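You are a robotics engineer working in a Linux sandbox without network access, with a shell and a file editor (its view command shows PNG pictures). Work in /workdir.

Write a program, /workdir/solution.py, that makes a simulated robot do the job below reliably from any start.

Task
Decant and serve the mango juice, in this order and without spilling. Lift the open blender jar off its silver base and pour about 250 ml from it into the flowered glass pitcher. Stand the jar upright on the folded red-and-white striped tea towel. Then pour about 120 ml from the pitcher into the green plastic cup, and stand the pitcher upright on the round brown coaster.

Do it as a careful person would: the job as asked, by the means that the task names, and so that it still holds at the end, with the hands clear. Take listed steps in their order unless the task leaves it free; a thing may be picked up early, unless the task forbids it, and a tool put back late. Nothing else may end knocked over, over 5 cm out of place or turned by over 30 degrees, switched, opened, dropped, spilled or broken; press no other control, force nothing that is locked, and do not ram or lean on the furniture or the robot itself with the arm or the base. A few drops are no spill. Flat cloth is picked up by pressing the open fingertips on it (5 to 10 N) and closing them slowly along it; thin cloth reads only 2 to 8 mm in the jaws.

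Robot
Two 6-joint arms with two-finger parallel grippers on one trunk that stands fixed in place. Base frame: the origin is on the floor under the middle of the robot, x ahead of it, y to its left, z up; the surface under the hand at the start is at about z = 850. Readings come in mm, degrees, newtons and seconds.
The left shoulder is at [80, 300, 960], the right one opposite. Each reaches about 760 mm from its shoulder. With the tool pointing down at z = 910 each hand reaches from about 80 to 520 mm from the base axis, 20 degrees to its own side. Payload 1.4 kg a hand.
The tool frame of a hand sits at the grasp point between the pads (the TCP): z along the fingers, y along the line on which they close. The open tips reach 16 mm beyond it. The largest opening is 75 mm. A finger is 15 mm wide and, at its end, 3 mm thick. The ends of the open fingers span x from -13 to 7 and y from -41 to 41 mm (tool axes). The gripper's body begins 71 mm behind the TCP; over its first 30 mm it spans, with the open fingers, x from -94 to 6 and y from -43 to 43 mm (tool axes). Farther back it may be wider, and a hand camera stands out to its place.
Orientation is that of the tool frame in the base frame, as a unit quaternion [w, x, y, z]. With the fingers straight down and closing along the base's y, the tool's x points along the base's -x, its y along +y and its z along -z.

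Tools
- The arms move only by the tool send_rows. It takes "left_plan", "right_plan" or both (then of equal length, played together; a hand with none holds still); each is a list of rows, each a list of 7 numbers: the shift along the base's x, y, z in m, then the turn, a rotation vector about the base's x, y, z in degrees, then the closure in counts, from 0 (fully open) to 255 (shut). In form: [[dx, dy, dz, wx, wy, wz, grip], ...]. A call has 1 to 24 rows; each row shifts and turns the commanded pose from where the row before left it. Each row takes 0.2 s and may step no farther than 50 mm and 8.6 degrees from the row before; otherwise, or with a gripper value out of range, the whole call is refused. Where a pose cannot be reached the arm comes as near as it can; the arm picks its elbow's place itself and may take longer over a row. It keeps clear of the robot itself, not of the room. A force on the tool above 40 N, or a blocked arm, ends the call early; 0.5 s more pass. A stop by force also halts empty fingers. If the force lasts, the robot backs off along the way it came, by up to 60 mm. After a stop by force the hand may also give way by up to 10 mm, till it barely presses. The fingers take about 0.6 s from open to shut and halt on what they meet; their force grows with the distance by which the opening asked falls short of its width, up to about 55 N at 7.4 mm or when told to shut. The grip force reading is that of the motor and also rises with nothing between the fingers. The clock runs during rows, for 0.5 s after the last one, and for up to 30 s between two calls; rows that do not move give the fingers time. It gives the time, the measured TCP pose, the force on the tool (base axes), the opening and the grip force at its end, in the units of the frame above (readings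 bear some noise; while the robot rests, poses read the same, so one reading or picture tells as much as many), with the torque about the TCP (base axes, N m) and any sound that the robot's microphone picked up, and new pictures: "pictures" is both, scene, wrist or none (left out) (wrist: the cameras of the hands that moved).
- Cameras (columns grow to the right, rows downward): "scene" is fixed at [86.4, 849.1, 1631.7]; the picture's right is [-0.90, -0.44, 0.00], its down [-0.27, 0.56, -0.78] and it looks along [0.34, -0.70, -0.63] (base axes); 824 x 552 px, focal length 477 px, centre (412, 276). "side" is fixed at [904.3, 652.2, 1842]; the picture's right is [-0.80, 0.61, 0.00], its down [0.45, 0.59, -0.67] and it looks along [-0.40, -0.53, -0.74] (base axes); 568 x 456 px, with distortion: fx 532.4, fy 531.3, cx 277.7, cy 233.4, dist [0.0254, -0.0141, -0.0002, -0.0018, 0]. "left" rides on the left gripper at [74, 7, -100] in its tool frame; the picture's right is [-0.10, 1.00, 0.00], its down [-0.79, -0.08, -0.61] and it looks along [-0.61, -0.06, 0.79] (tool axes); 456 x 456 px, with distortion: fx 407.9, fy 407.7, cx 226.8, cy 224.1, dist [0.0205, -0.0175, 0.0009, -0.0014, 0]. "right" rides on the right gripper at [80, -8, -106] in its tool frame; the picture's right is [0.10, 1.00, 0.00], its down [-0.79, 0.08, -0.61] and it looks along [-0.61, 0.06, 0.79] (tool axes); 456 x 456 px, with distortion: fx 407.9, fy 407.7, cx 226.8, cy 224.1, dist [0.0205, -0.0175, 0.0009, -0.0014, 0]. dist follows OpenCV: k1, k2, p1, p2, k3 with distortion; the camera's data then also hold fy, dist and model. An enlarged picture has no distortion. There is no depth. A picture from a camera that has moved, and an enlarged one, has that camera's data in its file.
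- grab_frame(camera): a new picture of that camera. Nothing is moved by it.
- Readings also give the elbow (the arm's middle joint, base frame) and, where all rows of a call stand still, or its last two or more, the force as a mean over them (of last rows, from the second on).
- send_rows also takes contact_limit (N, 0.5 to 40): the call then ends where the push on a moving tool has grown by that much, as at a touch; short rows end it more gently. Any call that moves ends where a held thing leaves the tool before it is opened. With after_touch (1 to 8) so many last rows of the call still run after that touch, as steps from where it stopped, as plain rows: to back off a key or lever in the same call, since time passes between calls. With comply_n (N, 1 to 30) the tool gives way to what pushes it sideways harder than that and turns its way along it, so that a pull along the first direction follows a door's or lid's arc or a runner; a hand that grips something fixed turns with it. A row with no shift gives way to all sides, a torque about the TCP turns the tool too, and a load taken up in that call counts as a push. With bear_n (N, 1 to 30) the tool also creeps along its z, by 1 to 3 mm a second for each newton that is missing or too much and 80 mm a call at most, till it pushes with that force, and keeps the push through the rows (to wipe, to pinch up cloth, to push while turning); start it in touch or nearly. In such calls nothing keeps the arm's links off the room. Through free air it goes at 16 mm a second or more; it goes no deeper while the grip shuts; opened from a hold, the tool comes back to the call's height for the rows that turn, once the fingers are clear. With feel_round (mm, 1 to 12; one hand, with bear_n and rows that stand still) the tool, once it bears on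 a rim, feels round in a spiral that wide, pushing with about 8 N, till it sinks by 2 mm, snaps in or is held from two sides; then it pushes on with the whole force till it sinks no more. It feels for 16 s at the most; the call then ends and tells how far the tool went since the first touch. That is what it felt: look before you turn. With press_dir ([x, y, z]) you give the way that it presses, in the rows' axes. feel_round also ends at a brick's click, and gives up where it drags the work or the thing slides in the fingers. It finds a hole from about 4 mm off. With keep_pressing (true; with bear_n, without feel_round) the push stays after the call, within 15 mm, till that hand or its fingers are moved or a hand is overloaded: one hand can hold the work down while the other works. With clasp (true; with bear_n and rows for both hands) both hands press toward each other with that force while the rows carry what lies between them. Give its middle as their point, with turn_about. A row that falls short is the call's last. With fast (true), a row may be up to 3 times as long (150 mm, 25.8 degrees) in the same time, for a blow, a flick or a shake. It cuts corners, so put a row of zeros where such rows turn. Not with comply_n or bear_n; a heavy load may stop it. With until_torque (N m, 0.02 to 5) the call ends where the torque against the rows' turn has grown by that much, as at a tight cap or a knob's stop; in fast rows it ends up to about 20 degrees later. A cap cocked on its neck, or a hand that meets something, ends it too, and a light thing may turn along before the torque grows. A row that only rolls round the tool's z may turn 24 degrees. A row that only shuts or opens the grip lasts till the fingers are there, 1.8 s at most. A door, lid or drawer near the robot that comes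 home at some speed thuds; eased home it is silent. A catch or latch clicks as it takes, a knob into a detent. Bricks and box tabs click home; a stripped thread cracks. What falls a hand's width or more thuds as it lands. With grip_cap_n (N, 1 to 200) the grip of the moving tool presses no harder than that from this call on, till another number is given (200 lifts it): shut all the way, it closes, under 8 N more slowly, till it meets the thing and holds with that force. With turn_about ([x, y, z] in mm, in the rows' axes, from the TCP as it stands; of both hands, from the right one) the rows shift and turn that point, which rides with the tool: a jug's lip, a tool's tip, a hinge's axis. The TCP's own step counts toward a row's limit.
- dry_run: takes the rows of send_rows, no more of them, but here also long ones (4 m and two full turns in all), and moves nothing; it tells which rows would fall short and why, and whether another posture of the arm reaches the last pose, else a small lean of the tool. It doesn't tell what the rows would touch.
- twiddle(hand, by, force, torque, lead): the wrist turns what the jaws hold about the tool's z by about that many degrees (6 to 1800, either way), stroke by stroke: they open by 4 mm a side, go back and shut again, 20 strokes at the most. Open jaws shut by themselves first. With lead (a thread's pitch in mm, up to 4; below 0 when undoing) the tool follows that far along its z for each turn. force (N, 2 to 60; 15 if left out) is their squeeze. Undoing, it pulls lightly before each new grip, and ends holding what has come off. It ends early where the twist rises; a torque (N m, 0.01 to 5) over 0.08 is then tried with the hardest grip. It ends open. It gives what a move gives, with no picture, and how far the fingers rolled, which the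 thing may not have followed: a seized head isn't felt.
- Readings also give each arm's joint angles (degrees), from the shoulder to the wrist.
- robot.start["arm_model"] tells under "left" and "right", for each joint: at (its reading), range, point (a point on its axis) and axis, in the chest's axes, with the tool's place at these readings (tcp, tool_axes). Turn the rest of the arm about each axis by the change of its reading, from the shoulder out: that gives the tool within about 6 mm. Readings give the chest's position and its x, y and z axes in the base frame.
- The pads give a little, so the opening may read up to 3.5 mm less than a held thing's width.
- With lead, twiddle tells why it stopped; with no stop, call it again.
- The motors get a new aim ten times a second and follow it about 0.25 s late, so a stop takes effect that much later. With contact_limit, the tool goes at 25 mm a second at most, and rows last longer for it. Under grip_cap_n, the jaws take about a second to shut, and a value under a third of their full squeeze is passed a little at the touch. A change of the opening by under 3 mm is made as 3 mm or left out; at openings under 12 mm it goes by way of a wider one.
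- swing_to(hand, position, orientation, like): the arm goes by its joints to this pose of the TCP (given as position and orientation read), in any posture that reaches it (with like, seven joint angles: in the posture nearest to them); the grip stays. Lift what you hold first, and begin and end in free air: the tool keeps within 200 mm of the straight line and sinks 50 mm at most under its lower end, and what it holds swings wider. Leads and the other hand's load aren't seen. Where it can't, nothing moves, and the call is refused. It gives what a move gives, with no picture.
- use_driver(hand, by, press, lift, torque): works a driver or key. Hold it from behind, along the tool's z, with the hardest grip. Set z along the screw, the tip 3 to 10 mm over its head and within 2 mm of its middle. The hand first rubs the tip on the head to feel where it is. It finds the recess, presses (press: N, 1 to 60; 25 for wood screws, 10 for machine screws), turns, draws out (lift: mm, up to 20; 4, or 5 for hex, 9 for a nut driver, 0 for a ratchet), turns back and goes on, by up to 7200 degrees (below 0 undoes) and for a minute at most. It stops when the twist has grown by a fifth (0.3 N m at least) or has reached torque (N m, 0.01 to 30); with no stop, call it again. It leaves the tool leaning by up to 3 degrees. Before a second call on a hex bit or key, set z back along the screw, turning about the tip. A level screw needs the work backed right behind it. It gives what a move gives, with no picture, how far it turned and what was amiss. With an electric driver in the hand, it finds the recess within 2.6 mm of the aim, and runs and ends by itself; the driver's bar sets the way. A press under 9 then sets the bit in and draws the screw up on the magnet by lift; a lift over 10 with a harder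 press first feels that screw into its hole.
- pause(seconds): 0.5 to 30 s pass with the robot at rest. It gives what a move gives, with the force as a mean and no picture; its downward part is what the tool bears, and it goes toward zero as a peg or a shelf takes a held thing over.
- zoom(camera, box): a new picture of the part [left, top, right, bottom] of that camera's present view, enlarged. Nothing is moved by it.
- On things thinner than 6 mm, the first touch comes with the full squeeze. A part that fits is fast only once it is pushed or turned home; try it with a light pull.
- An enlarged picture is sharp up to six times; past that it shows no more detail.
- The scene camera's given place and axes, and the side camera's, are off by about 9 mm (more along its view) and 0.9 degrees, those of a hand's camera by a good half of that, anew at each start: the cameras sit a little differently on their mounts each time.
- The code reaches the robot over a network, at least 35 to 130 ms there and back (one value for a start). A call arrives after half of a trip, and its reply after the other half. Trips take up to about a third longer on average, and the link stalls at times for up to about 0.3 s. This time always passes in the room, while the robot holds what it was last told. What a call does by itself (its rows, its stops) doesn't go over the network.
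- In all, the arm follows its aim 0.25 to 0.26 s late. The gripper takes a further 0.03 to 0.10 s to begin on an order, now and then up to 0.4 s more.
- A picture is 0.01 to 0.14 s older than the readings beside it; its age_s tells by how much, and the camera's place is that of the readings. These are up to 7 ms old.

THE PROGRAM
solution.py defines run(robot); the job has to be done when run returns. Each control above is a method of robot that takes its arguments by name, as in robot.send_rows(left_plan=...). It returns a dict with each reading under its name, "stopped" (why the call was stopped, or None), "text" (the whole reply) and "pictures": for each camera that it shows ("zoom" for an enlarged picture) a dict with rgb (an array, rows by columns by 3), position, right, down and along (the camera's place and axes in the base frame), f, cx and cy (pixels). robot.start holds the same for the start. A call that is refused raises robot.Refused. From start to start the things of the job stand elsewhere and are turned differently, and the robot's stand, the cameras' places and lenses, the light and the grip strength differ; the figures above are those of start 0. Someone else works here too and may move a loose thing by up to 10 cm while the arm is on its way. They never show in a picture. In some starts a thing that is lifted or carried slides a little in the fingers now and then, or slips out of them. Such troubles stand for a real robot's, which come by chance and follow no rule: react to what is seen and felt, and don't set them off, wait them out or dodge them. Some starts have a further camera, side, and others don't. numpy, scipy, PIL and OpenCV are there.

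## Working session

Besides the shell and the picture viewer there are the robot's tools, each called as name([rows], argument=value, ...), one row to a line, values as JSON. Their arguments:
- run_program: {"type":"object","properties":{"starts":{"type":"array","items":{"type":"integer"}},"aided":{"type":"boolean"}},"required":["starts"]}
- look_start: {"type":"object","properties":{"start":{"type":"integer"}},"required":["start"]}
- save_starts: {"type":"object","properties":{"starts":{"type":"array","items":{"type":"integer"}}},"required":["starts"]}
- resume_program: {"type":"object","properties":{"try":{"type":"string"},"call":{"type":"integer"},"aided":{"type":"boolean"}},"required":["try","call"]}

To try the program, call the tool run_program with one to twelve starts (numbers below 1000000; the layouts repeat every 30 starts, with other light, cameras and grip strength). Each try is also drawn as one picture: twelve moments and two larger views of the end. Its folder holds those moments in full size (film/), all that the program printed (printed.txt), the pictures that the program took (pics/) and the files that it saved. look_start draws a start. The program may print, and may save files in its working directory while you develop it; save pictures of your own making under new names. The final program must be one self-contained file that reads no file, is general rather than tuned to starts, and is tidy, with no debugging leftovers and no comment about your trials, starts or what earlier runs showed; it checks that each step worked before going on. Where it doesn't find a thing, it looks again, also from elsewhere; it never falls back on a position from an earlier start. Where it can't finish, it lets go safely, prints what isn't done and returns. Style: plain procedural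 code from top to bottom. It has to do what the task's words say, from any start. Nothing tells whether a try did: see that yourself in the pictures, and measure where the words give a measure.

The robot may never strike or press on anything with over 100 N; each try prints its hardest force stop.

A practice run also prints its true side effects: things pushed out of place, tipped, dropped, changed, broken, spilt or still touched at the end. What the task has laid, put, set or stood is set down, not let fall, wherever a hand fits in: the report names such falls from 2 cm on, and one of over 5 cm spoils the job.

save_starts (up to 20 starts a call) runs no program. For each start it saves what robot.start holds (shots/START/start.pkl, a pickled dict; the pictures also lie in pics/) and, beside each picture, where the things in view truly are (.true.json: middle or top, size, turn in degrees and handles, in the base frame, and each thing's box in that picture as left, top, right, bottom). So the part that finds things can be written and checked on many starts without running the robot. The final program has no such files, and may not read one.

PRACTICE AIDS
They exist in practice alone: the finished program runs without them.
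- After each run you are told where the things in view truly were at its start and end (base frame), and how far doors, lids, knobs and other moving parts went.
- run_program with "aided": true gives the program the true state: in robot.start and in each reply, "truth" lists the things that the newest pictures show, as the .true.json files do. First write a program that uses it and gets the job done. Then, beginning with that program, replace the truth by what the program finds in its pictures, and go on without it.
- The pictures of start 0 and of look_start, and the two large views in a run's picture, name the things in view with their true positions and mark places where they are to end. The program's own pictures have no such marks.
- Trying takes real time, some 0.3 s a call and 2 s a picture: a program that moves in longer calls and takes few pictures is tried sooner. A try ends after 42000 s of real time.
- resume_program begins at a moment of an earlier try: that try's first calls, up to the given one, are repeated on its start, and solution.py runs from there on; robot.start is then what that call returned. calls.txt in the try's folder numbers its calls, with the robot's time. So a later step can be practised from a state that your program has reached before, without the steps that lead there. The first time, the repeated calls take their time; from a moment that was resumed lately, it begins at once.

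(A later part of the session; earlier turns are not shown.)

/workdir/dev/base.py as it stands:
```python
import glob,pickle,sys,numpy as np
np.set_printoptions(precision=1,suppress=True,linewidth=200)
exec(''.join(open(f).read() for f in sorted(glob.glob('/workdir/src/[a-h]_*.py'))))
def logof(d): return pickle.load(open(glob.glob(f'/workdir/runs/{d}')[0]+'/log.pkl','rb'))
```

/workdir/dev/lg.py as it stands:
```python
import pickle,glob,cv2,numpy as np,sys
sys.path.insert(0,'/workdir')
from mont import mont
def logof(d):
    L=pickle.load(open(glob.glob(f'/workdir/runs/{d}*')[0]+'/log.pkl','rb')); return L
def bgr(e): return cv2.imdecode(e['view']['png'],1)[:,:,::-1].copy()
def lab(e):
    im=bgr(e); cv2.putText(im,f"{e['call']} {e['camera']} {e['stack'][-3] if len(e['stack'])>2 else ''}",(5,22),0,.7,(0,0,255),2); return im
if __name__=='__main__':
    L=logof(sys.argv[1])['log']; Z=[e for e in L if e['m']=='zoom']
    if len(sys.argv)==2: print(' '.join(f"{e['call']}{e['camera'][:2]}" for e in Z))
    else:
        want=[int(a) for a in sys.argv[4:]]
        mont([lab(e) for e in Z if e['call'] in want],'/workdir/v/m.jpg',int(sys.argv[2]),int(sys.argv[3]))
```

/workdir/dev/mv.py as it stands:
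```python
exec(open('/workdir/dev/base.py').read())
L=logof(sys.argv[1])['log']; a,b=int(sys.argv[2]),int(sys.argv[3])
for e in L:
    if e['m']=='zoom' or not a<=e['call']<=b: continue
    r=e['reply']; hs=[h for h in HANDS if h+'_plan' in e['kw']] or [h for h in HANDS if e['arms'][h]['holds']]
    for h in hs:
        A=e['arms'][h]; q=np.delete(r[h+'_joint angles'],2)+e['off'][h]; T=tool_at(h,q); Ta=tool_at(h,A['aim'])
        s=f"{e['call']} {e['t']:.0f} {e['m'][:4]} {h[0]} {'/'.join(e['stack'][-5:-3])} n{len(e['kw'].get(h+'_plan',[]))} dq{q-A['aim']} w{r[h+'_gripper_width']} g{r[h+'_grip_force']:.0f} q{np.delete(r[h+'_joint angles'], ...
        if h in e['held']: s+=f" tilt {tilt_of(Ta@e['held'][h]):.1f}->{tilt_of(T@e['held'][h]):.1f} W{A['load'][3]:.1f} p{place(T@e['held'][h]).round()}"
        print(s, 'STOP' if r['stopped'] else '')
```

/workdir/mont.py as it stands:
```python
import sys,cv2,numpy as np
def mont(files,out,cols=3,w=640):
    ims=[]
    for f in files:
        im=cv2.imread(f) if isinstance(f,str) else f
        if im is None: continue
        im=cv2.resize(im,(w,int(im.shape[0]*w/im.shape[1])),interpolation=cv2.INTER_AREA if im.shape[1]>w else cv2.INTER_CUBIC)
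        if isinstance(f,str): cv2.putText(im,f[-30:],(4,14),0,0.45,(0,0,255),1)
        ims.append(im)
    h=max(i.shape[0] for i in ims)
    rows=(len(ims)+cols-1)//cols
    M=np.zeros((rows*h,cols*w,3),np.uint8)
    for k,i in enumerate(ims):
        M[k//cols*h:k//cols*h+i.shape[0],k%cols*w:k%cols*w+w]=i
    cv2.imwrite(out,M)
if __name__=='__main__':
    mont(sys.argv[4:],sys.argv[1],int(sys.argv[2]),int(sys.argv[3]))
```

```bash
cd /workdir && ls runs/013_start0 runs/013_start0/film && grep -v "  see \|  cand " runs/013_start0/out.txt | cut -c1-170 | sed -n 1,200p; cat runs/013_start0/printed.txt
```

```text
runs/013_start0:
calls.txt
film
film.png
log.pkl
out.txt
pics
printed.txt
solution.py

runs/013_start0/film:
00_0s.png
01_31s.png
02_67s.png
03_102s.png
04_130s.png
05_165s.png
06_210s.png
07_267s.png
08_335s.png
09_419s.png
10_521s.png
11_628s.png
[6 t9] > survey
[37 t64]    handle jar True 122 [ 783.  146. 1001.]
[37 t64]    level jar scene L69.6 c0.53 lo14 el33 V382
[37 t64]    level jar side L71.2 c0.65 lo19 el58 V395
[37 t64]    level jar left L71.3 c0.60 lo14 el41 V396
[42 t70]    handle pitcher True 5 [547.  98. 850.]
[45 t79] > pick_up jar pitcher towel
[52 t79]  > shift_pitcher
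[52 t79]   > reach_grasp left pitcher
[52 t79]    > approach left pitcher
[81 t120]   > grip_and_lift left pitcher 14
[94 t137]   > let_go left
[100 t148]   > inspect pitcher left
[104 t152]  > inspect jar left
[108 t156]  > reach_grasp left jar
[108 t156]   > approach left jar
[129 t177]  > grip_and_lift left jar 22.0
[141 t193] > pour jar pitcher 250.0
[141 t193]  > approach left pitcher
[145 t199]  > watch_pour left pitcher 120.0
[150 t204]  > find_again pitcher
[150 t204]     handle pitcher True -40 [515.  98. 850.]
[161 t215]  > pour_once left jar pitcher 120.0 155.0
[173 t228]    level pitcher right L14.8 c0.52 lo5 el34 V113
[173 t228]    level pitcher side L14.6 c0.82 lo5 el56 V112
[173 t228]    POURED pitcher model 154 -> 116 back 89 sd 10 src {'jar': np.float64(234.89196190000675), 'pitcher': np.float64(154.49683954905302), 'cup': 0.0}
[173 t228]  > pour_once left jar pitcher 120.0 134.3
[185 t243]    level pitcher right L23.0 c0.59 lo5 el34 V219
[185 t243]    level pitcher scene L6.0 c0.00 lo5 el42 V10
[185 t243]    level pitcher side L22.3 c0.68 lo5 el56 V209
[185 t243]    POURED pitcher model 242 -> 224 back 108 sd 9 src {'jar': np.float64(147.02602401434365), 'pitcher': np.float64(242.36277743471612), 'cup': 0.0}
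[185 t243]  > pour_once left jar pitcher 120.0 26.3
[197 t260]    level pitcher right L29.8 c0.60 lo5 el34 V307
[197 t260]    level pitcher scene L6.0 c0.00 lo5 el42 V10
[197 t260]    level pitcher side L27.5 c0.51 lo5 el56 V278
[197 t260]    POURED pitcher model 274 -> 291 back 90 sd 9 src {'jar': np.float64(115.64647662312191), 'pitcher': np.float64(273.7423248259379), 'cup': 0.0}
[200 t267] > stand jar towel
[201 t272]  > approach left towel
[222 t292]  > let_go left
[239 t325]   level jar scene L30.5 c0.13 lo14 el54 V107
[239 t325]   level jar side L32.3 c0.05 lo14 el63 V119
[239 t325]   level jar left L115.2 c0.16 lo14 el33 V773
[243 t328]   level jar scene L30.2 c0.12 lo14 el54 V105
[243 t328]   level jar side L32.3 c0.05 lo14 el63 V119
[243 t328]   level jar left L38.7 c0.19 lo14 el46 V160
[248 t335]   level pitcher scene L27.7 c0.50 lo5 el42 V280
[248 t335]   level pitcher side L27.3 c0.56 lo5 el56 V275
[248 t335]   level pitcher left L30.8 c0.88 lo5 el37 V320
[252 t339]   level pitcher scene L30.0 c0.82 lo5 el42 V310
[252 t339]   level pitcher side L27.3 c0.55 lo5 el56 V275
[252 t339]   level pitcher left L31.7 c0.79 lo5 el50 V332
[253 t344] > pick_up pitcher cup coaster
[258 t344]  > inspect pitcher right
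[262 t351]  > reach_grasp right pitcher
[262 t351]   > approach right pitcher
[282 t373]  > grip_and_lift right pitcher 150.0
[296 t387] > pour pitcher cup 120.0
[296 t387]  > approach right cup
[298 t391]   > find_again cup
[298 t391]   < find_again False
[298 t391]   > find_again cup
[298 t391]   < find_again False
[299 t394]  > watch_pour right cup -112.5
[305 t402]  > find_again cup
[305 t402] < pour False
[305 t402] > pour pitcher cup 120.0
[307 t411]  > approach right cup
[308 t412]  > watch_pour right cup -112.5
[330 t435]  > pour_once right pitcher cup -112.5 74.4
[342 t448]    level cup left L72.9 c0.02 lo11 el60 V188
[342 t448]    level cup scene L78.2 c0.02 lo64 el34 V207
[342 t448]    level cup side L73.3 c0.02 lo42 el47 V190
[342 t448]    POURED cup model 64 -> 23 back 86 sd 6 src {'jar': np.float64(98.29532047639424), 'pitcher': np.float64(226.93883855119708), 'cup': np.float64(64.1546424214
[342 t448]  > pour_once right pitcher cup -112.5 74.4
[354 t462]    level cup left L76.2 c0.04 lo11 el60 V200
[354 t462]    level cup scene L76.4 c0.03 lo64 el34 V200
[354 t462]    level cup side L73.7 c0.02 lo42 el47 V191
[354 t462]    POURED cup model 82 -> 82 back 86 sd 9 src {'jar': np.float64(98.29532047639424), 'pitcher': np.float64(209.32337851575377), 'cup': np.float64(81.7701024569
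[354 t462]  > pour_once right pitcher cup -112.5 38.2
[366 t477]    level cup left L69.0 c0.02 lo11 el60 V176
[366 t477]    level cup scene L72.3 c0.02 lo64 el34 V187
[366 t477]    level cup side L70.0 c0.01 lo42 el47 V179
[366 t477]    POURED cup model 111 -> 111 back 86 sd 11 src {'jar': np.float64(98.29532047639424), 'pitcher': np.float64(180.55339375058833), 'cup': np.float64(110.540087
[366 t477]  > pour_once right pitcher cup -112.5 9.5
[378 t493]    level cup left L33.9 c0.60 lo11 el60 V73
[378 t493]    level cup scene L68.3 c0.04 lo64 el34 V174
[378 t493]    level cup side L48.6 c0.21 lo42 el47 V114
[378 t493]    POURED cup model 118 -> 81 back 124 sd 6 src {'jar': np.float64(98.29532047639424), 'pitcher': np.float64(172.6731600704326), 'cup': np.float64(118.42032090
[378 t493]  > pour_once right pitcher cup -112.5 39.0
[390 t508]    level cup left L46.5 c0.74 lo11 el60 V107
[390 t508]    level cup scene L75.7 c0.09 lo64 el34 V198
[390 t508]    level cup side L45.1 c0.57 lo42 el47 V103
[390 t508]    POURED cup model 126 -> 108 back 142 sd 4 src {'jar': np.float64(98.29532047639424), 'pitcher': np.float64(165.27072535383536), 'cup': np.float64(125.822755
[390 t508]  > pour_once right pitcher cup -112.5 12.2
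[402 t523]    level cup left L54.6 c0.74 lo10 el60 V131
[402 t523]    level cup scene L76.9 c0.12 lo64 el34 V202
[402 t523]    level cup side L52.7 c0.69 lo42 el47 V125
[402 t523]    POURED cup model 118 -> 126 back 134 sd 4 src {'jar': np.float64(98.29532047639424), 'pitcher': np.float64(172.63624801990554), 'cup': np.float64(118.457232
[406 t531] > stand pitcher coaster
[408 t538]  > approach right coaster
[430 t559]  > find_again coaster
[430 t559]  < find_again False
[430 t559]  > let_go right
[441 t575]  > find_again coaster
[441 t575]  < find_again False
[447 t591]   level pitcher scene L12.9 c0.58 lo146 el45 V90
[447 t591]   level pitcher side L14.0 c0.82 lo5 el53 V104
[447 t591]   level pitcher left L14.0 c0.91 lo5 el37 V104
[451 t594]   level pitcher scene L13.6 c0.86 lo5 el45 V99
[451 t594]   level pitcher side L14.0 c0.82 lo5 el53 V104
[451 t594]   level pitcher left L14.6 c0.83 lo5 el51 V111
[455 t603]   level cup side L52.7 c0.77 lo42 el47 V125
[455 t603]   level cup right L52.6 c0.83 lo33 el55 V125
[458 t606]   level cup side L52.7 c0.77 lo42 el47 V125
[458 t606]   level cup right L52.6 c0.63 lo3 el73 V125
[465 t628] cpu 89 real 7282 pics 248 {'jar': 98, 'pitcher': 165, 'cup': 126}
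```

```bash
cd /workdir && sed -n '/\[296 t387\] > pour/,/\[378/p' runs/013_start0/out.txt | cut -c1-150 | grep -v level; python3 dev/lg.py 013_start0 | tr ' ' '\n' | awk '{n=$0+0; if(n>=296&&n<=380) printf "%s ",$0}'; echo; python3 dev/mv.py 013_start0 296 380 | cut -c1-220
```

```text
[296 t387] > pour pitcher cup 120.0
[296 t387]  > approach right cup
[298 t391]   > find_again cup
[298 t391]      cand cup [(13, 522, -202)]
[298 t391]   < find_again False
[298 t391]   > find_again cup
[298 t391]      cand cup [(13, 522, -202)]
[298 t391]   < find_again False
[298 t391]     see cup  si-15 UNSEEN d0/0.0  
[299 t394]  > watch_pour right cup -112.5
[305 t402]  > find_again cup
[305 t402]     cand cup [(81, 523, -208)]
[305 t402]    see cup  ri0 le0 sc31 si34  d32/0.1 BIG 
[305 t402]    see pitcher held ri-16 le-21 sc-17 si-30 UNSEEN d0/0.0  tilt 0.7 w13.7
[305 t402] < pour False
[305 t402] > pour pitcher cup 120.0
[307 t411]  > approach right cup
[308 t412]  > watch_pour right cup -112.5
[314 t419]    see cup  ri0 le27 sc34 si37  d0/0.0  
[314 t419]    see pitcher held ri-16 le-9 sc-28 si-32 UNSEEN d0/0.0  tilt 0.8 w13.7
[322 t428]    see cup  ri0 le28 sc35 si37  d0/0.0  
[322 t428]    see pitcher held ri-14 le-13 sc-22 si-15 UNSEEN d0/0.0  tilt 46.3 w13.7
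[330 t435]    see cup  ri0 le27 sc33 si37  d0/0.0  
[330 t435]    see pitcher held ri-7 le-24 sc-13 si-14 UNSEEN d0/0.0  tilt 66.2 w13.7
[330 t435]  > pour_once right pitcher cup -112.5 74.4
[339 t448]    see cup  ri0 le27 sc35 si36  d0/0.0  
[339 t448]    see pitcher held ri-9 le-10 sc-10 si-15 UNSEEN d0/0.0  tilt 64.6 w13.7
[342 t448]    POURED cup model 64 -> 23 back 86 sd 6 src {'jar': np.float64(98.29532047639424), 'pitcher': np.float64(226.93883855119708), 'cup': np.f
[342 t448]  > pour_once right pitcher cup -112.5 74.4
[351 t462]    see cup  ri0 le28 sc33 si36  d0/0.0  
[351 t462]    see pitcher held ri-7 le-6 sc-10 si-15 UNSEEN d0/0.0  tilt 65.3 w13.7
[354 t462]    POURED cup model 82 -> 82 back 86 sd 9 src {'jar': np.float64(98.29532047639424), 'pitcher': np.float64(209.32337851575377), 'cup': np.f
[354 t462]  > pour_once right pitcher cup -112.5 38.2
[363 t477]    see cup  ri0 le27 sc33 si35  d0/0.0  
[363 t477]    see pitcher held ri5 le2 sc-6 si4  d12/25.4 BIG tilt 65.0 w13.7
[366 t477]    POURED cup model 111 -> 111 back 86 sd 11 src {'jar': np.float64(98.29532047639424), 'pitcher': np.float64(180.55339375058833), 'cup': n
[366 t477]  > pour_once right pitcher cup -112.5 9.5
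[375 t493]    see cup  ri0 le26 sc35 si36  d0/0.0  
[375 t493]    see pitcher held ri12 le0 sc-3 si11  d14/2.0 BIG tilt 67.5 w13.7
296si 298si 302ri 303le 304sc 305si 311ri 312le 313sc 314si 319ri 320le 321sc 322si 327ri 328le 329sc 330si 336ri 337le 338sc 339si 340le 341sc 342si 348ri 349le 350sc 351si 352le 353sc 354si 360ri 361le 362sc 363si 364le 365sc 366si 372ri 373le 374sc 375si 376le 377sc 378si 
297 391 send r approach/go n17 dq[-0.2 -0.1 -0.7 -0.7 -0.4  3.4] w13.7 g55 q[ 12. -14. 124. -24. 101.   7.] trim[0. 0. 0. 0. 0. 0.] tilt 3.8->0.9 W11.2 p[ 500. -149. 1012.] 
299 394 send r approach/go n8 dq[-0.   0.2 -0.5 -0.   0.1  2.9] w13.7 g55 q[  1. -23. 131. -20. 114.   7.] trim[0. 0. 0. 0. 0. 0.] tilt 3.8->0.7 W11.2 p[ 487. -277. 1004.] 
300 398 send l move_to_look/go n15 dq[ 0.7  0.  -0.2  0.2  0.5  0.6] w74.5 g0 q[ 10.   3.  52.  75.  96. -57.] trim[0. 0. 0. 0. 0. 0.] 
301 402 send l move_to_look/go n15 dq[ 0.3  0.3 -0.7  0.6  0.3  0.2] w74.5 g0 q[  57.   22.   33.   77.  119. -101.] trim[0. 0. 0. 0. 0. 0.] 
306 407 send l travel/go n15 dq[ 0.7  0.   0.1 -0.1  0.5  0.1] w74.5 g0 q[ 10.   3.  52.  75.  96. -58.] trim[0. 0. 0. 0. 0. 0.] 
307 411 send l travel/go n15 dq[ 0.2 -0.3  0.2 -0.2  0.1 -0.1] w74.5 g0 q[-39. -18.  71.  73.  71. -14.] trim[0. 0. 0. 0. 0. 0.] 
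308 412 send r approach/go n3 dq[ 0.   0.2 -0.6 -0.1  0.5  2.9] w13.7 g54 q[ -7. -24. 132. -20. 107.   7.] trim[0. 0. 0. 0. 0. 0.] tilt 3.8->0.7 W11.2 p[ 482. -310. 1005.] 
309 416 send l move_to_look/go n13 dq[ 0.2 -0.1 -0.3 -0.   0.2  0.1] w74.5 g0 q[-7.  7. 56. 69. 55. 48.] trim[0. 0. 0. 0. 0. 0.] 
310 419 send l move_to_look/go n13 dq[ 0.2 -0.5  0.1 -0.8  0.3  0.4] w74.5 g0 q[ 24.  31.  42.  64.  39. 109.] trim[0. 0. 0. 0. 0. 0.] 
315 425 send r tilt_to/slide n19 dq[-0.2 -0.1 -0.4 -0.9 -0.1  3.4] w13.7 g55 q[  1. -22. 121. -13. 115. -36.] trim[0. 0. 0. 0. 0. 0.] tilt 46.7->42.8 W11.2 p[ 442. -410. 1036.] 
316 426 send r pour/settle n2 dq[ 0.1  0.1 -0.5 -0.7  0.1  1.1] w13.7 g55 q[  2. -22. 121. -13. 115. -38.] trim[ 0.2  0.1  0.3  0.6  0.  -2.3] tilt 46.7->45.2 W11.2 p[ 439. -416. 1038.] 
317 427 send r pour/settle n2 dq[ 0.2  0.1 -0.4 -0.7  0.2  0.1] w13.7 g56 q[  2. -22. 121. -13. 115. -39.] trim[ 0.1 -0.   0.7  1.1 -0.  -3.1] tilt 46.7->46.2 W11.2 p[ 437. -418. 1038.] 
318 428 send r pour/settle n2 dq[ 0.1  0.1 -0.4 -0.6  0.2  0.1] w13.7 g55 q[  2. -22. 121. -13. 115. -39.] trim[ 0.  -0.1  1.   1.6 -0.2 -3.1] tilt 46.7->46.3 W11.2 p[ 437. -419. 1038.] 
323 432 send r tilt_to/slide n9 dq[-0.1  0.1  0.4  0.9 -0.7 -1.3] w13.7 g55 q[ 12. -15. 127. -23. 124. -60.] trim[ 0.  -0.1  1.   1.6 -0.2 -3.1] tilt 65.8->67.8 W11.2 p[ 429. -426. 1022.] 
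324 433 send r pour/settle n2 dq[ 0.   0.1  0.5  0.6 -0.1 -0.9] w13.7 g55 q[ 12. -15. 127. -23. 125. -60.] trim[ 0.1 -0.2  0.7  1.   0.3 -2.2] tilt 65.8->67.3 W11.2 p[ 428. -425. 1021.] 
325 434 send r pour/settle n2 dq[ 0.   0.1  0.5  0.1 -0.1 -0.5] w13.7 g55 q[ 12. -15. 127. -23. 125. -59.] trim[ 0.1 -0.2  0.3  0.5  0.3 -1.6] tilt 65.8->66.6 W11.2 p[ 430. -424. 1022.] 
326 435 send r pour/settle n2 dq[ 0.   0.1  0.4 -0.1 -0.1 -0.2] w13.7 g55 q[ 12. -15. 127. -24. 125. -59.] trim[ 0.1 -0.3 -0.   0.5  0.3 -1.3] tilt 65.8->66.2 W11.2 p[ 431. -423. 1022.] 
331 438 send r tilt_to/slide n7 dq[ 0.  -0.6 -0.3  0.7  0.2 -0.1] w13.7 g55 q[ 18.  -8. 130. -34. 131. -72.] trim[ 0.1 -0.3 -0.   0.5  0.3 -1.3] tilt 79.2->79.2 W11.2 p[ 433. -417. 1022.] 
332 441 send r tilt_to/slide n13 dq[-0.2 -0.7 -0.6  0.4  0.4 -0.1] w13.7 g54 q[ 21.  -4. 128. -37. 135. -81.] trim[ 0.1 -0.3 -0.   0.5  0.3 -1.3] tilt 88.2->87.8 W11.2 p[ 435. -413. 1040.] 
333 443 paus r serve/serve n0 dq[-0.1 -0.7 -0.6  0.1  0.4 -0.3] w13.7 g55 q[ 22.  -4. 128. -37. 135. -81.] trim[ 0.1 -0.3 -0.   0.5  0.3 -1.3] tilt 88.2->87.8 W11.2 p[ 436. -413. 1041.] 
334 446 send r tilt_to/slide n11 dq[ 0.4 -0.5 -0.  -0.1  0.6 -0.5] w13.7 g55 q[ 12. -16. 126. -23. 125. -58.] trim[ 0.1 -0.3 -0.   0.5  0.3 -1.3] tilt 64.5->64.6 W10.5 p[ 430. -423. 1030.] 
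335 448 paus r serve/serve n0 dq[ 0.4 -0.5 -0.1 -0.1  0.6 -0.5] w13.7 g55 q[ 12. -16. 126. -23. 125. -58.] trim[ 0.1 -0.3 -0.   0.5  0.3 -1.3] tilt 64.5->64.6 W10.5 p[ 430. -423. 1030.] 
343 452 send r tilt_to/slide n9 dq[-0.1 -0.6 -0.1  0.1  0.3 -0.4] w13.7 g55 q[ 20.  -7. 130. -36. 133. -76.] trim[ 0.1 -0.3 -0.   0.5  0.3 -1.3] tilt 82.5->82.6 W11.0 p[ 433. -417. 1028.] 
344 456 send r tilt_to/slide n13 dq[-0.  -0.5 -0.3 -0.5  0.5 -0.3] w13.7 g55 q[ 23.  -3. 127. -37. 136. -85.] trim[ 0.1 -0.3 -0.   0.5  0.3 -1.3] tilt 91.5->90.9 W11.0 p[ 436. -409. 1051.] 
345 457 paus r serve/serve n0 dq[-0.  -0.5 -0.4 -0.5  0.5 -0.3] w13.7 g55 q[ 23.  -3. 127. -37. 136. -85.] trim[ 0.1 -0.3 -0.   0.5  0.3 -1.3] tilt 91.5->90.8 W11.0 p[ 436. -409. 1052.] 
346 460 send r tilt_to/slide n12 dq[ 0.4 -0.1 -0.4 -0.5  0.8 -0.5] w13.7 g55 q[ 12. -16. 126. -24. 126. -59.] trim[ 0.1 -0.3 -0.   0.5  0.3 -1.3] tilt 65.3->65.3 W10.4 p[ 432. -422. 1031.] 
347 462 paus r serve/serve n0 dq[ 0.4 -0.1 -0.5 -0.4  0.7 -0.5] w13.7 g55 q[ 12. -16. 126. -24. 126. -59.] trim[ 0.1 -0.3 -0.   0.5  0.3 -1.3] tilt 65.3->65.3 W10.4 p[ 433. -422. 1031.] 
355 467 send r tilt_to/slide n9 dq[-0.2 -0.5 -0.2  0.1 -0.1 -0.4] w13.7 g55 q[ 20.  -6. 129. -36. 133. -77.] trim[ 0.1 -0.3 -0.   0.5  0.3 -1.3] tilt 84.1->84.0 W10.4 p[ 435. -416. 1030.] 
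356 470 send r tilt_to/slide n13 dq[-0.2 -0.3 -0.5 -0.4  0.5 -0.2] w13.7 g55 q[ 23.  -2. 126. -37. 136. -86.] trim[ 0.1 -0.3 -0.   0.5  0.3 -1.3] tilt 93.1->92.4 W10.4 p[ 438. -408. 1057.] 
357 472 paus r serve/serve n0 dq[-0.2 -0.3 -0.5 -0.4  0.5 -0.2] w13.7 g55 q[ 23.  -2. 126. -37. 136. -86.] trim[ 0.1 -0.3 -0.   0.5  0.3 -1.3] tilt 93.1->92.4 W10.4 p[ 438. -408. 1057.] 
358 475 send r tilt_to/slide n13 dq[ 0.2 -0.2 -0.3 -0.6  0.5 -0.7] w13.7 g55 q[ 13. -15. 126. -24. 126. -60.] trim[ 0.1 -0.3 -0.   0.5  0.3 -1.3] tilt 66.3->66.3 W10.1 p[ 433. -423. 1031.] 
359 477 paus r serve/serve n0 dq[ 0.2 -0.2 -0.3 -0.6  0.5 -0.7] w13.7 g55 q[ 13. -15. 126. -24. 126. -60.] trim[ 0.1 -0.3 -0.   0.5  0.3 -1.3] tilt 66.3->66.3 W10.1 p[ 433. -423. 1031.] 
367 483 send r tilt_to/slide n16 dq[-0.1 -0.4  0.  -0.1 -0.  -1.1] w13.7 g55 q[ 12. -19. 127.  -7. 103. -72.] trim[ 0.1 -0.3 -0.   0.5  0.3 -1.3] tilt 84.1->84.8 W10.1 p[ 436. -417. 1031.] 
368 486 send r tilt_to/slide n13 dq[-0.1 -0.4 -0.5 -0.4  0.2 -0.8] w13.7 g55 q[ 18. -14. 120.  -2. 110. -78.] trim[ 0.1 -0.3 -0.   0.5  0.3 -1.3] tilt 93.1->93.0 W10.1 p[ 440. -408. 1060.] 
369 488 paus r serve/serve n0 dq[ 0.  -0.4 -0.6 -0.4  0.2 -0.8] w13.7 g54 q[ 18. -14. 120.  -2. 110. -78.] trim[ 0.1 -0.3 -0.   0.5  0.3 -1.3] tilt 93.1->92.9 W10.1 p[ 441. -407. 1061.] 
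370 491 send r tilt_to/slide n13 dq[ 0.  -0.6 -0.6 -1.8  0.  -1.2] w13.7 g55 q[  0. -26. 127. -10.  89. -59.] trim[ 0.1 -0.3 -0.   0.5  0.3 -1.3] tilt 66.3->66.2 W10.0 p[ 439. -425. 1043.] 
371 493 paus r serve/serve n0 dq[ 0.  -0.6 -0.6 -1.8  0.  -1.2] w13.7 g55 q[  0. -26. 127. -10.  89. -59.] trim[ 0.1 -0.3 -0.   0.5  0.3 -1.3] tilt 66.3->66.2 W10.0 p[ 439. -425. 1043.] 
379 497 send r tilt_to/slide n10 dq[-0.2 -0.5 -0.4 -0.7  0.3 -2. ] w13.7 g55 q[ 14. -15. 120.  -3. 106. -73.] trim[ 0.1 -0.3 -0.   0.5  0.3 -1.3] tilt 86.8->87.8 W10.4 p[ 439. -418. 1044.] 
380 500 send r tilt_to/slide n13 dq[ 0.1 -0.5 -0.5 -1.   1.2 -1.7] w13.7 g55 q[ 20. -10. 113.   3. 114. -78.] trim[ 0.1 -0.3 -0.   0.5  0.3 -1.3] tilt 95.8->96.4 W10.4 p[ 441. -407. 1075.] 
```

```bash
cd /workdir && sed -n '/\[253 t344\] > pick_up/,/\[296 t387\] > pour/p' runs/013_start0/out.txt | cut -c1-150 | grep -v level; python3 dev/lg.py 013_start0 | tr ' ' '\n' | awk '{n=$0+0; if(n>=258&&n<=300) printf "%s ",$0}'; echo; python3 dev/mv.py 013_start0 278 297 | cut -c1-220; python3 dev/lg.py 013_start0 4 1800 280 284 291 295 302 311 312 313 327 328 329 330
```

```text
[253 t344] > pick_up pitcher cup coaster
[255 t344]    see pitcher  sc2 si35  d0/0.0  
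[256 t344]    see cup  si28  d0/0.0  
[258 t344]    see coaster  sc19 si20  d0/0.1  
[258 t344]  > inspect pitcher right
[262 t351]     see pitcher  sc-0 si37 ri19  d0/0.1  
[262 t351]  > reach_grasp right pitcher
[262 t351]   > approach right pitcher
[265 t357]      see pitcher  sc1 si35  d0/0.0  
[271 t362]     see pitcher  ri11 sc3 si27  d0/0.0  
[273 t364]     see pitcher  ri13  d0/0.0  
[276 t367]     see pitcher  ri16  d0/0.0  
[279 t370]     see pitcher  ri13  d0/0.0  
[282 t373]  > grip_and_lift right pitcher 150.0
[284 t375]     see pitcher held ri12  d3/1.6  tilt 0.4 w15.4
[292 t382]     see pitcher held ri14 sc-5 si31  d11/4.0  tilt 2.6 w15.1
[294 t387]    see pitcher held ri-13 UNSEEN d0/0.0  tilt 2.7 w13.7
[296 t387]    see pitcher held sc-31 si-49 UNSEEN d0/0.0  tilt 2.7 w13.7
[296 t387] > pour pitcher cup 120.0
258si 260sc 261si 262ri 264sc 265si 269ri 270sc 271si 273ri 276ri 279ri 284ri 290ri 291sc 292si 294ri 295sc 296si 298si 
278 370 send r reach_grasp/settle n2 dq[ 0.1 -0.2  0.1  0.1  0.4  0.1] w42.0 g0 q[ 28.  38.  98. -47.  70.   4.] trim[-0.1  0.4 -0.2 -0.1 -0.2 -0.2] 
280 371 send r reach_grasp/slide n2 dq[-0.  -0.1 -0.1  0.1 -0.1  0.1] w42.0 g0 q[ 28.  38.  97. -47.  70.   4.] trim[-0.1  0.4 -0.2 -0.1 -0.2 -0.2] 
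281 372 send r reach_grasp/settle n2 dq[-0.   0.3 -0.1  0.1 -0.1  0.1] w42.0 g0 q[ 28.  38.  97. -47.  70.   4.] trim[-0.1  0.5 -0.2 -0.2 -0.1 -0.2] 
282 373 send r reach_grasp/settle n2 dq[-0.   0.3 -0.3  0.1 -0.1  0.1] w42.0 g0 q[ 28.  38.  97. -47.  70.   4.] trim[-0.1  0.4 -0.1 -0.2 -0.  -0.3] 
283 375 send r grip_and_lift/set_jaws n5 dq[ 0.1  0.3 -0.3 -0.  -0.2 -0. ] w15.4 g55 q[ 28.  38.  97. -47.  69.   4.] trim[-0.1  0.4 -0.1 -0.2 -0.  -0.3] 
285 376 send r grip_and_lift/slide n4 dq[ 0.1 -0.  -0.  -0.3  0.1  0.3] w15.4 g55 q[ 28.  38.  97. -47.  70.   4.] trim[0. 0. 0. 0. 0. 0.] tilt 0.4->0.5 W3.9 p[516.  95. 855.] 
286 378 send r grip_and_lift/slide n4 dq[ 0.   0.  -0.2 -0.   0.1  1.4] w15.1 g55 q[ 28.  38.  97. -46.  70.   5.] trim[0. 0. 0. 0. 0. 0.] tilt 0.4->1.6 W6.7 p[514.  97. 858.] 
287 379 send r grip_and_lift/slide n4 dq[ 0.1 -0.1 -0.3  0.1 -0.1  2.1] w15.1 g55 q[ 28.  38.  96. -46.  69.   6.] trim[0. 0. 0. 0. 0. 0.] tilt 0.4->2.3 W9.0 p[511.  99. 862.] 
288 381 send r grip_and_lift/slide n4 dq[ 0.  -0.  -0.3 -0.2 -0.1  1.9] w15.1 g55 q[ 28.  38.  96. -46.  69.   6.] trim[0. 0. 0. 0. 0. 0.] tilt 0.4->2.0 W11.2 p[513.  98. 864.] 
289 382 send r grip_and_lift/slide n6 dq[ 0.1  0.2 -0.3 -0.3  0.   1.1] w15.1 g55 q[ 28.  36.  95. -43.  69.   5.] trim[0. 0. 0. 0. 0. 0.] tilt 0.4->1.3 W11.2 p[515.  97. 879.] 
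293 387 send r grip_and_lift/slide n14 dq[0.  0.3 0.2 1.7 0.4 2.6] w13.7 g55 q[ 28.  29.  77. -15.  70.   6.] trim[0. 0. 0. 0. 0. 0.] tilt 3.6->2.7 W11.2 p[513.  92. 992.] 
297 391 send r approach/go n17 dq[-0.2 -0.1 -0.7 -0.7 -0.4  3.4] w13.7 g55 q[ 12. -14. 124. -24. 101.   7.] trim[0. 0. 0. 0. 0. 0.] tilt 3.8->0.9 W11.2 p[ 500. -149. 1012.] 
```

View /workdir/v/m.jpg

```text
read_image /workdir/v/m.jpg failed: ret.returncode=1, ret.stderr=b'convert: the picture is 7200x5400 pixels; each side may be at most 4096\n'
```

```bash
cd /workdir && cat mont.py; python3 dev/lg.py 013_start0 4 450 279 284 290 291 292 294 295 296 311 312 327 328
```

```text
import sys,cv2,numpy as np
def mont(files,out,cols=3,w=640):
    ims=[]
    for f in files:
        im=cv2.imread(f) if isinstance(f,str) else f
        if im is None: continue
        im=cv2.resize(im,(w,int(im.shape[0]*w/im.shape[1])),interpolation=cv2.INTER_AREA if im.shape[1]>w else cv2.INTER_CUBIC)
        if isinstance(f,str): cv2.putText(im,f[-30:],(4,14),0,0.45,(0,0,255),1)
        ims.append(im)
    h=max(i.shape[0] for i in ims)
    rows=(len(ims)+cols-1)//cols
    M=np.zeros((rows*h,cols*w,3),np.uint8)
    for k,i in enumerate(ims):
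        M[k//cols*h:k//cols*h+i.shape[0],k%cols*w:k%cols*w+w]=i
    cv2.imwrite(out,M)
if __name__=='__main__':
    mont(sys.argv[4:],sys.argv[1],int(sys.argv[2]),int(sys.argv[3]))
```

View /workdir/v/m.jpg

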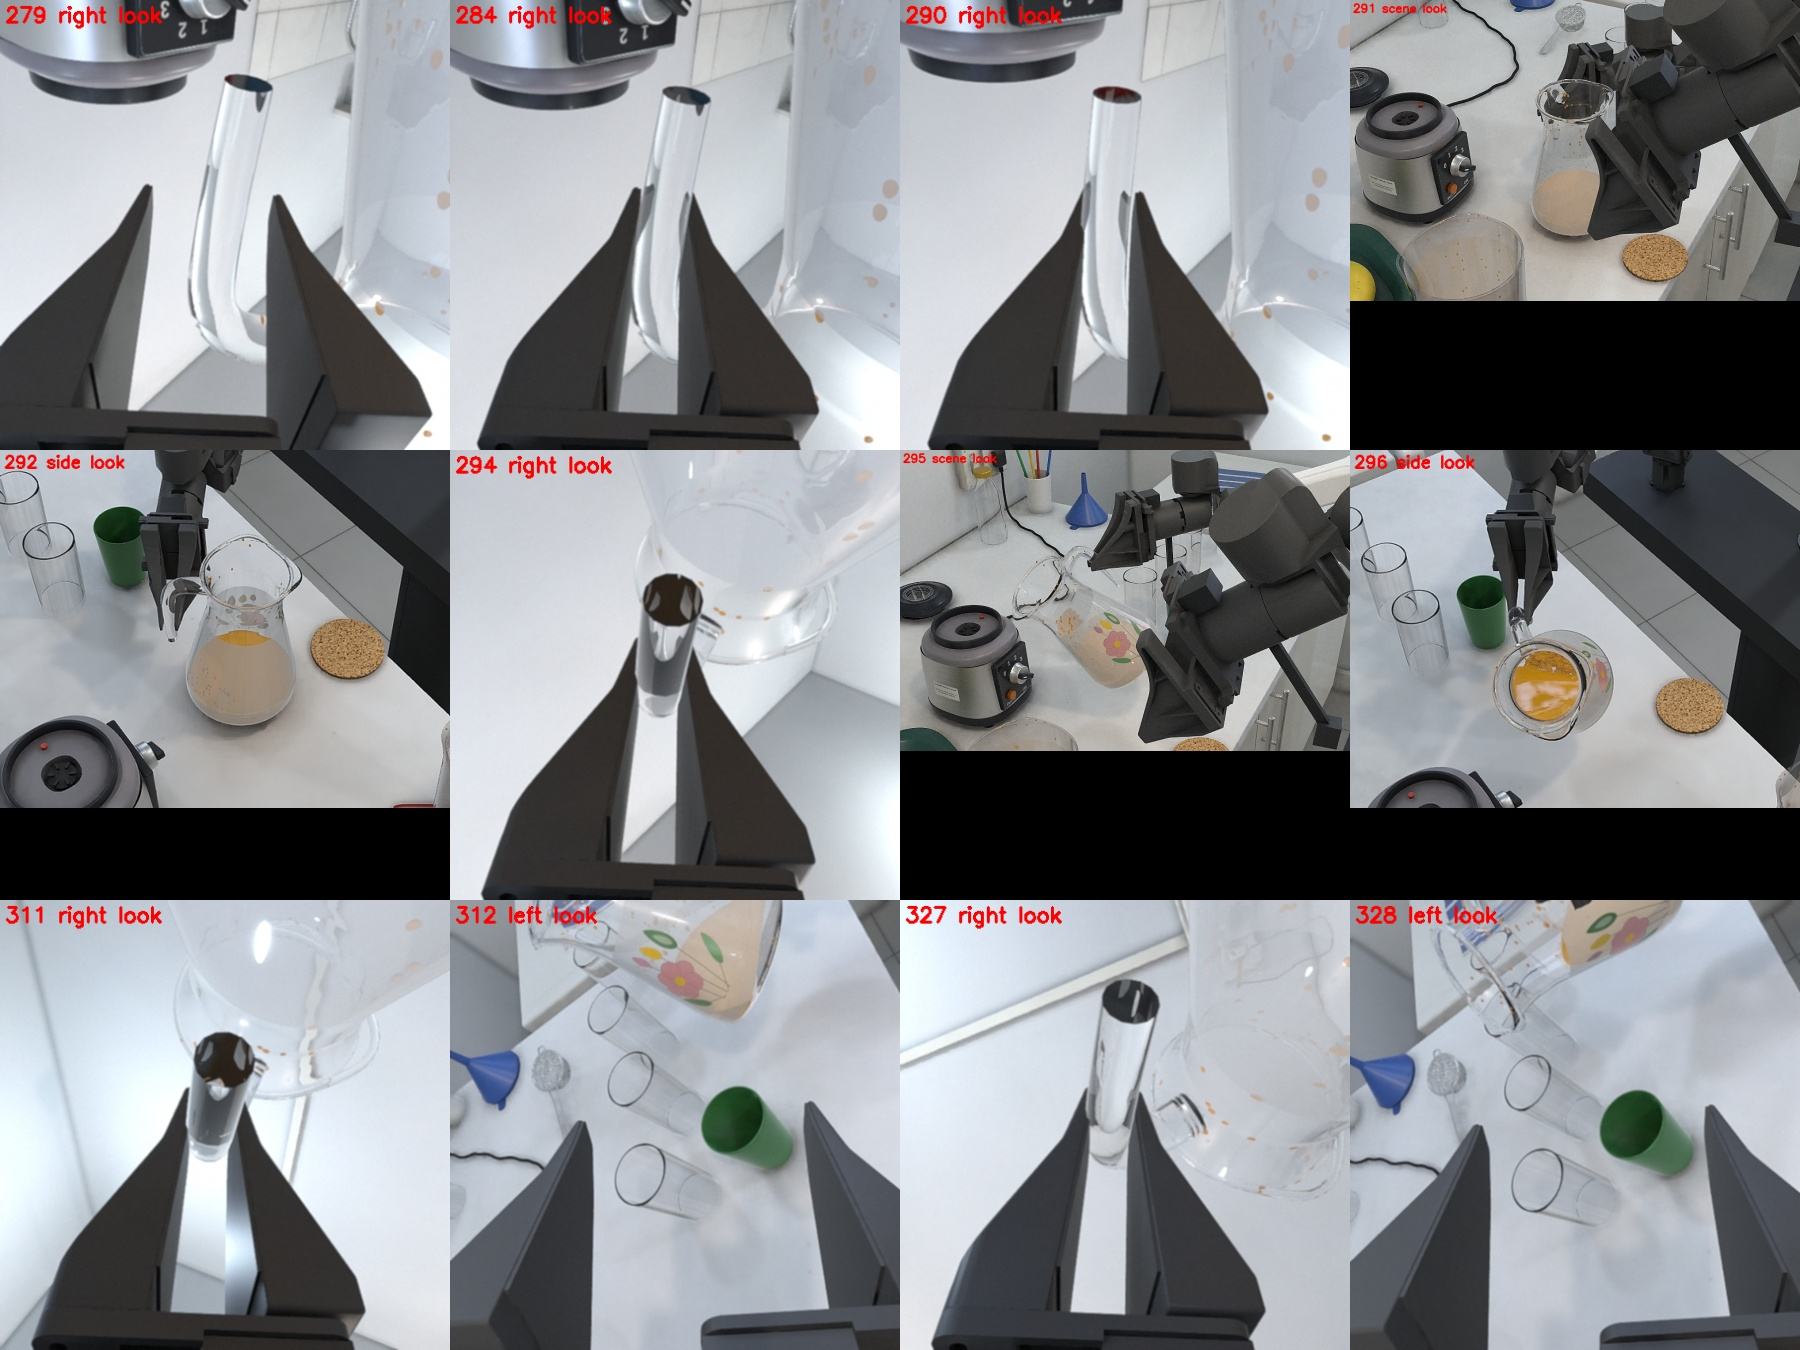

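```bash
cd /workdir && for d in runs/011* runs/012* runs/013*; do echo "== $d"; grep -h "held" $d/out.txt | grep "BIG\|UNSEEN" | cut -c1-120 | head -8; done; for d in runs/013*; do echo == $d; grep -h "held" $d/out.txt | awk '{print $NF}' | uniq | tr '\n' ' '; echo; done
```

```text
== runs/011_start0
== runs/011_start3
== runs/012_start1
== runs/012_start10
== runs/012_start13
== runs/012_start16
== runs/012_start18
== runs/012_start2
== runs/012_start22
== runs/012_start23
== runs/012_start27
== runs/012_start29
== runs/012_start5
== runs/012_start8
== runs/013_start0
[91 t130]      see pitcher held le6 sc30 si25  d14/4.6 BIG tilt 2.4 w7.0
[139 t188]     see jar held le10 sc33 si28  d18/5.0 BIG tilt 1.9 w11.8
[294 t387]    see pitcher held ri-13 UNSEEN d0/0.0  tilt 2.7 w13.7
[296 t387]    see pitcher held sc-31 si-49 UNSEEN d0/0.0  tilt 2.7 w13.7
[305 t402]    see pitcher held ri-16 le-21 sc-17 si-30 UNSEEN d0/0.0  tilt 0.7 w13.7
[314 t419]    see pitcher held ri-16 le-9 sc-28 si-32 UNSEEN d0/0.0  tilt 0.8 w13.7
[322 t428]    see pitcher held ri-14 le-13 sc-22 si-15 UNSEEN d0/0.0  tilt 46.3 w13.7
[330 t435]    see pitcher held ri-7 le-24 sc-13 si-14 UNSEEN d0/0.0  tilt 66.2 w13.7
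== runs/013_start10
[262 t336]     see pitcher held le-1 sc-21 si-16 UNSEEN d0/0.0  tilt 2.9 w18.2
[264 t336]     see pitcher held sc-26 si-17 UNSEEN d0/0.0  tilt 2.9 w18.2
[266 t341]    see pitcher held le-5 UNSEEN d0/0.0  tilt 8.8 w13.6
[268 t341]    see pitcher held sc-31 si-21 UNSEEN d0/0.0  tilt 8.8 w13.6
== runs/013_start12
[104 t143]     see jar held le9 sc29 si27  d14/4.3 BIG tilt 3.1 w13.0
[106 t148]    see jar held le-4 UNSEEN d0/0.0  tilt 3.7 w12.7
[108 t148]    see jar held sc35 si31  d29/14.6 BIG tilt 13.6 w12.7
== runs/013_start27
[130 t205]     see jar held le3 sc21 si27  d21/6.7 BIG tilt 5.3 w13.5
== runs/013_start3
[253 t340]     see pitcher held le13 sc23 si21  d35/10.8 BIG tilt 8.4 w17.5
[270 t363]    see pitcher held le14 ri8 sc10 si23  d18/5.7 BIG tilt 41.8 w16.0
[305 t408]    see pitcher held le15 ri17  d20/7.1 BIG tilt 7.6 w16.0
== runs/013_start5
[119 t188]     see jar held le11 sc25 si24  d17/4.5 BIG tilt 2.0 w11.5
[135 t210]    see jar held le6 ri19 sc29 si43  d15/0.9 BIG tilt 40.3 w11.5
== runs/013_start0
w7.3 w7.0 w11.5 w11.8 w11.5 w15.4 w15.1 w13.7 
== runs/013_start10
w12.4 w17.8 w18.2 w13.6 
== runs/013_start12
w13.0 w12.7 
== runs/013_start27
w14.6 w13.5 w13.3 w13.0 
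== runs/013_start3
w11.7 w11.5 w17.8 w17.5 w16.0 w15.8 
== runs/013_start5
w11.5 w11.2 w11.5 
```

```bash
cd /workdir && for s in 5 12 10 3; do echo "=== $s"; grep -v "  see \|  cand \|level" runs/013_start$s/out.txt | cut -c1-130 | sed -n 4,200p; cat runs/013_start$s/printed.txt; done
```

```text
=== 5
[72 t132] > pick_up jar pitcher towel
[80 t132]  > find_again towel
[80 t132]  > inspect jar left
[84 t152]  > reach_grasp left jar
[84 t152]   > approach left jar
[109 t178]  > grip_and_lift left jar 22.0
[121 t193] > pour jar pitcher 250.0
[121 t193]  > approach left pitcher
[125 t200]  > watch_pour left pitcher 112.5
[140 t213]  > pour_once left jar pitcher 112.5 155.0
[152 t227]    POURED pitcher model 131 -> 76 back 105 sd 12 src {'jar': np.float64(295.0247609417132), 'pitcher': np.float64(130.5
[152 t227]  > pour_once left jar pitcher 112.5 155.0
[164 t242]    POURED pitcher model 203 -> 191 back 117 sd 10 src {'jar': np.float64(222.50456583012516), 'pitcher': np.float64(203
[164 t242]  > pour_once left jar pitcher 112.5 59.0
[176 t256]    POURED pitcher model 228 -> 220 back 125 sd 10 src {'jar': np.float64(197.71837228472737), 'pitcher': np.float64(227
[176 t256]  > pour_once left jar pitcher 112.5 30.1
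[188 t271]    POURED pitcher model 228 -> 226 back 126 sd 10 src {'jar': np.float64(197.52107142695098), 'pitcher': np.float64(228
[188 t271]  > pour_once left jar pitcher 112.5 23.6
[200 t286]    POURED pitcher model 226 -> 226 back 126 sd 10 src {'jar': np.float64(199.09194928063872), 'pitcher': np.float64(226
[200 t286]  > pour_once left jar pitcher 112.5 23.6
[212 t300]    POURED pitcher model 230 -> 235 back 121 sd 10 src {'jar': np.float64(195.88298251568204), 'pitcher': np.float64(229
[212 t300]  > pour_once left jar pitcher 112.5 15.4
[224 t315]    POURED pitcher model 235 -> 243 back 112 sd 10 src {'jar': np.float64(190.89486137075815), 'pitcher': np.float64(234
[227 t322]  <! pour GiveUp('the jar gives no more juice')
[228 t326] > put_aside left
[228 t326]  <! put_aside GiveUp('the place is out of reach or too crowded')
[228 t326] cpu 56 real 5317 pics 126 {'jar': 182, 'pitcher': 243, 'cup': 0}
Stopped: the jar gives no more juice. Not done: pour from the jar into the pitcher; stand the jar on the towel; pour from the pitcher into the cup; stand the pitcher on the coaster.
The left arm stays where it is: the place is out of reach or too crowded.
=== 12
[53 t96] > pick_up jar pitcher towel
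[61 t96]  > inspect jar left
[65 t103]  > reach_grasp left jar
[65 t103]   > approach left jar
[94 t133]  > grip_and_lift left jar 22.0
[108 t148] dump (np.float64(21.829622666440997), array([491.59873921, 470.83993327, 966.97292374]), np.float64(82.5))
[114 t176] tilt 100.49630477165842
[117 t176] cpu 34 real 1311 pics 63 {'jar': 0, 'pitcher': 0, 'cup': 0}
=== 10
[46 t77] > pick_up jar pitcher towel
[54 t77]  > inspect jar left
[58 t95]  > reach_grasp left jar
[58 t95]   > approach left jar
[87 t125]  > grip_and_lift left jar 22.0
[99 t140] > pour jar pitcher 250.0
[99 t140]  > approach left pitcher
[103 t147]  > watch_pour left pitcher 112.5
[118 t161]  > pour_once left jar pitcher 112.5 155.0
[130 t175]    POURED pitcher model 127 -> 107 back 70 sd 7 src {'jar': np.float64(274.6237949023757), 'pitcher': np.float64(127.29
[130 t175]  > pour_once left jar pitcher 112.5 143.0
[142 t190]    POURED pitcher model 253 -> 221 back 102 sd 7 src {'jar': np.float64(149.3185212798797), 'pitcher': np.float64(252.6
[142 t190]  > pour_once left jar pitcher 112.5 29.2
[154 t204]    POURED pitcher model 257 -> 255 back 103 sd 7 src {'jar': np.float64(145.0898973813973), 'pitcher': np.float64(256.8
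[157 t212] > stand jar towel
[158 t216]  > approach left towel
[178 t238]  > let_go left
[188 t252]  > find_again towel
[188 t252]  < find_again False
[213 t293] > find_again pitcher
[213 t293]    handle pitcher True 14 [430.  24. 851.]
[217 t298] > pick_up pitcher cup coaster
[223 t298]  > inspect pitcher left
[227 t303]  > reach_grasp left pitcher
[227 t303]   > approach left pitcher
[252 t327]  > grip_and_lift left pitcher 150.0
[268 t341] dump (np.float64(0.007583275446123139), array([459.84808536, 186.02605836, 955.29016743]), np.float64(30.0))
[274 t368] tilt 113.53754691657754
[277 t368] cpu 64 real 4201 pics 155 {'jar': 146, 'pitcher': 0, 'cup': 0}
=== 3
[45 t84] > pick_up jar pitcher towel
[53 t84]  > find_again towel
[53 t84]  < find_again False
[53 t84]  > inspect jar left
[57 t100]  > reach_grasp left jar
[57 t100]   > approach left jar
[73 t120]  > grip_and_lift left jar 22.0
[85 t136] > pour jar pitcher 250.0
[85 t136]  > approach left pitcher
[89 t142]  > watch_pour left pitcher 120.0
[104 t156]  > pour_once left jar pitcher 120.0 155.0
[116 t170]    POURED pitcher model 110 -> 103 back 57 sd 8 src {'jar': np.float64(295.3718687635784), 'pitcher': np.float64(109.61
[116 t170]  > pour_once left jar pitcher 120.0 147.3
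[128 t186]    POURED pitcher model 239 -> 202 back 94 sd 7 src {'jar': np.float64(166.39683820248575), 'pitcher': np.float64(238.5
[128 t186]  > pour_once left jar pitcher 120.0 48.1
[140 t200]    POURED pitcher model 229 -> 227 back 95 sd 7 src {'jar': np.float64(176.38153291160444), 'pitcher': np.float64(228.6
[140 t200]  > pour_once left jar pitcher 120.0 22.9
[152 t215]    POURED pitcher model 239 -> 243 back 91 sd 7 src {'jar': np.float64(166.12793264955414), 'pitcher': np.float64(238.8
[155 t223] > stand jar towel
[156 t226]  > approach left towel
[175 t244]  > let_go left
[186 t262]  > find_again jar
[186 t262]     handle jar True 105 [478. 335. 867.]
[206 t296] > pick_up pitcher cup coaster
[212 t296]  > inspect pitcher left
[216 t302]  > reach_grasp left pitcher
[216 t302]   > approach left pitcher
[243 t331]  > grip_and_lift left pitcher 150.0
[255 t345] > pour pitcher cup 120.0
[255 t345]  > approach left cup
[256 t347]  > watch_pour left cup 97.5
[277 t370]  > pour_once left pitcher cup 97.5 74.4
[289 t384]    POURED cup model 68 -> 21 back 91 sd 5 src {'jar': np.float64(161.62515807727763), 'pitcher': np.float64(175.7416349
[289 t384]  > pour_once left pitcher cup 97.5 74.4
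[301 t399]    POURED cup model 84 -> 117 back 58 sd 3 src {'jar': np.float64(161.62515807727763), 'pitcher': np.float64(159.174811
[305 t408] > stand pitcher coaster
[306 t414]  > approach left coaster
[326 t432]  > find_again coaster
[326 t432]  < find_again False
[326 t432]  > let_go left
[336 t449]  > find_again coaster
[336 t449]  < find_again False
[363 t504] cpu 69 real 5513 pics 206 {'jar': 162, 'pitcher': 126, 'cup': 117}
```

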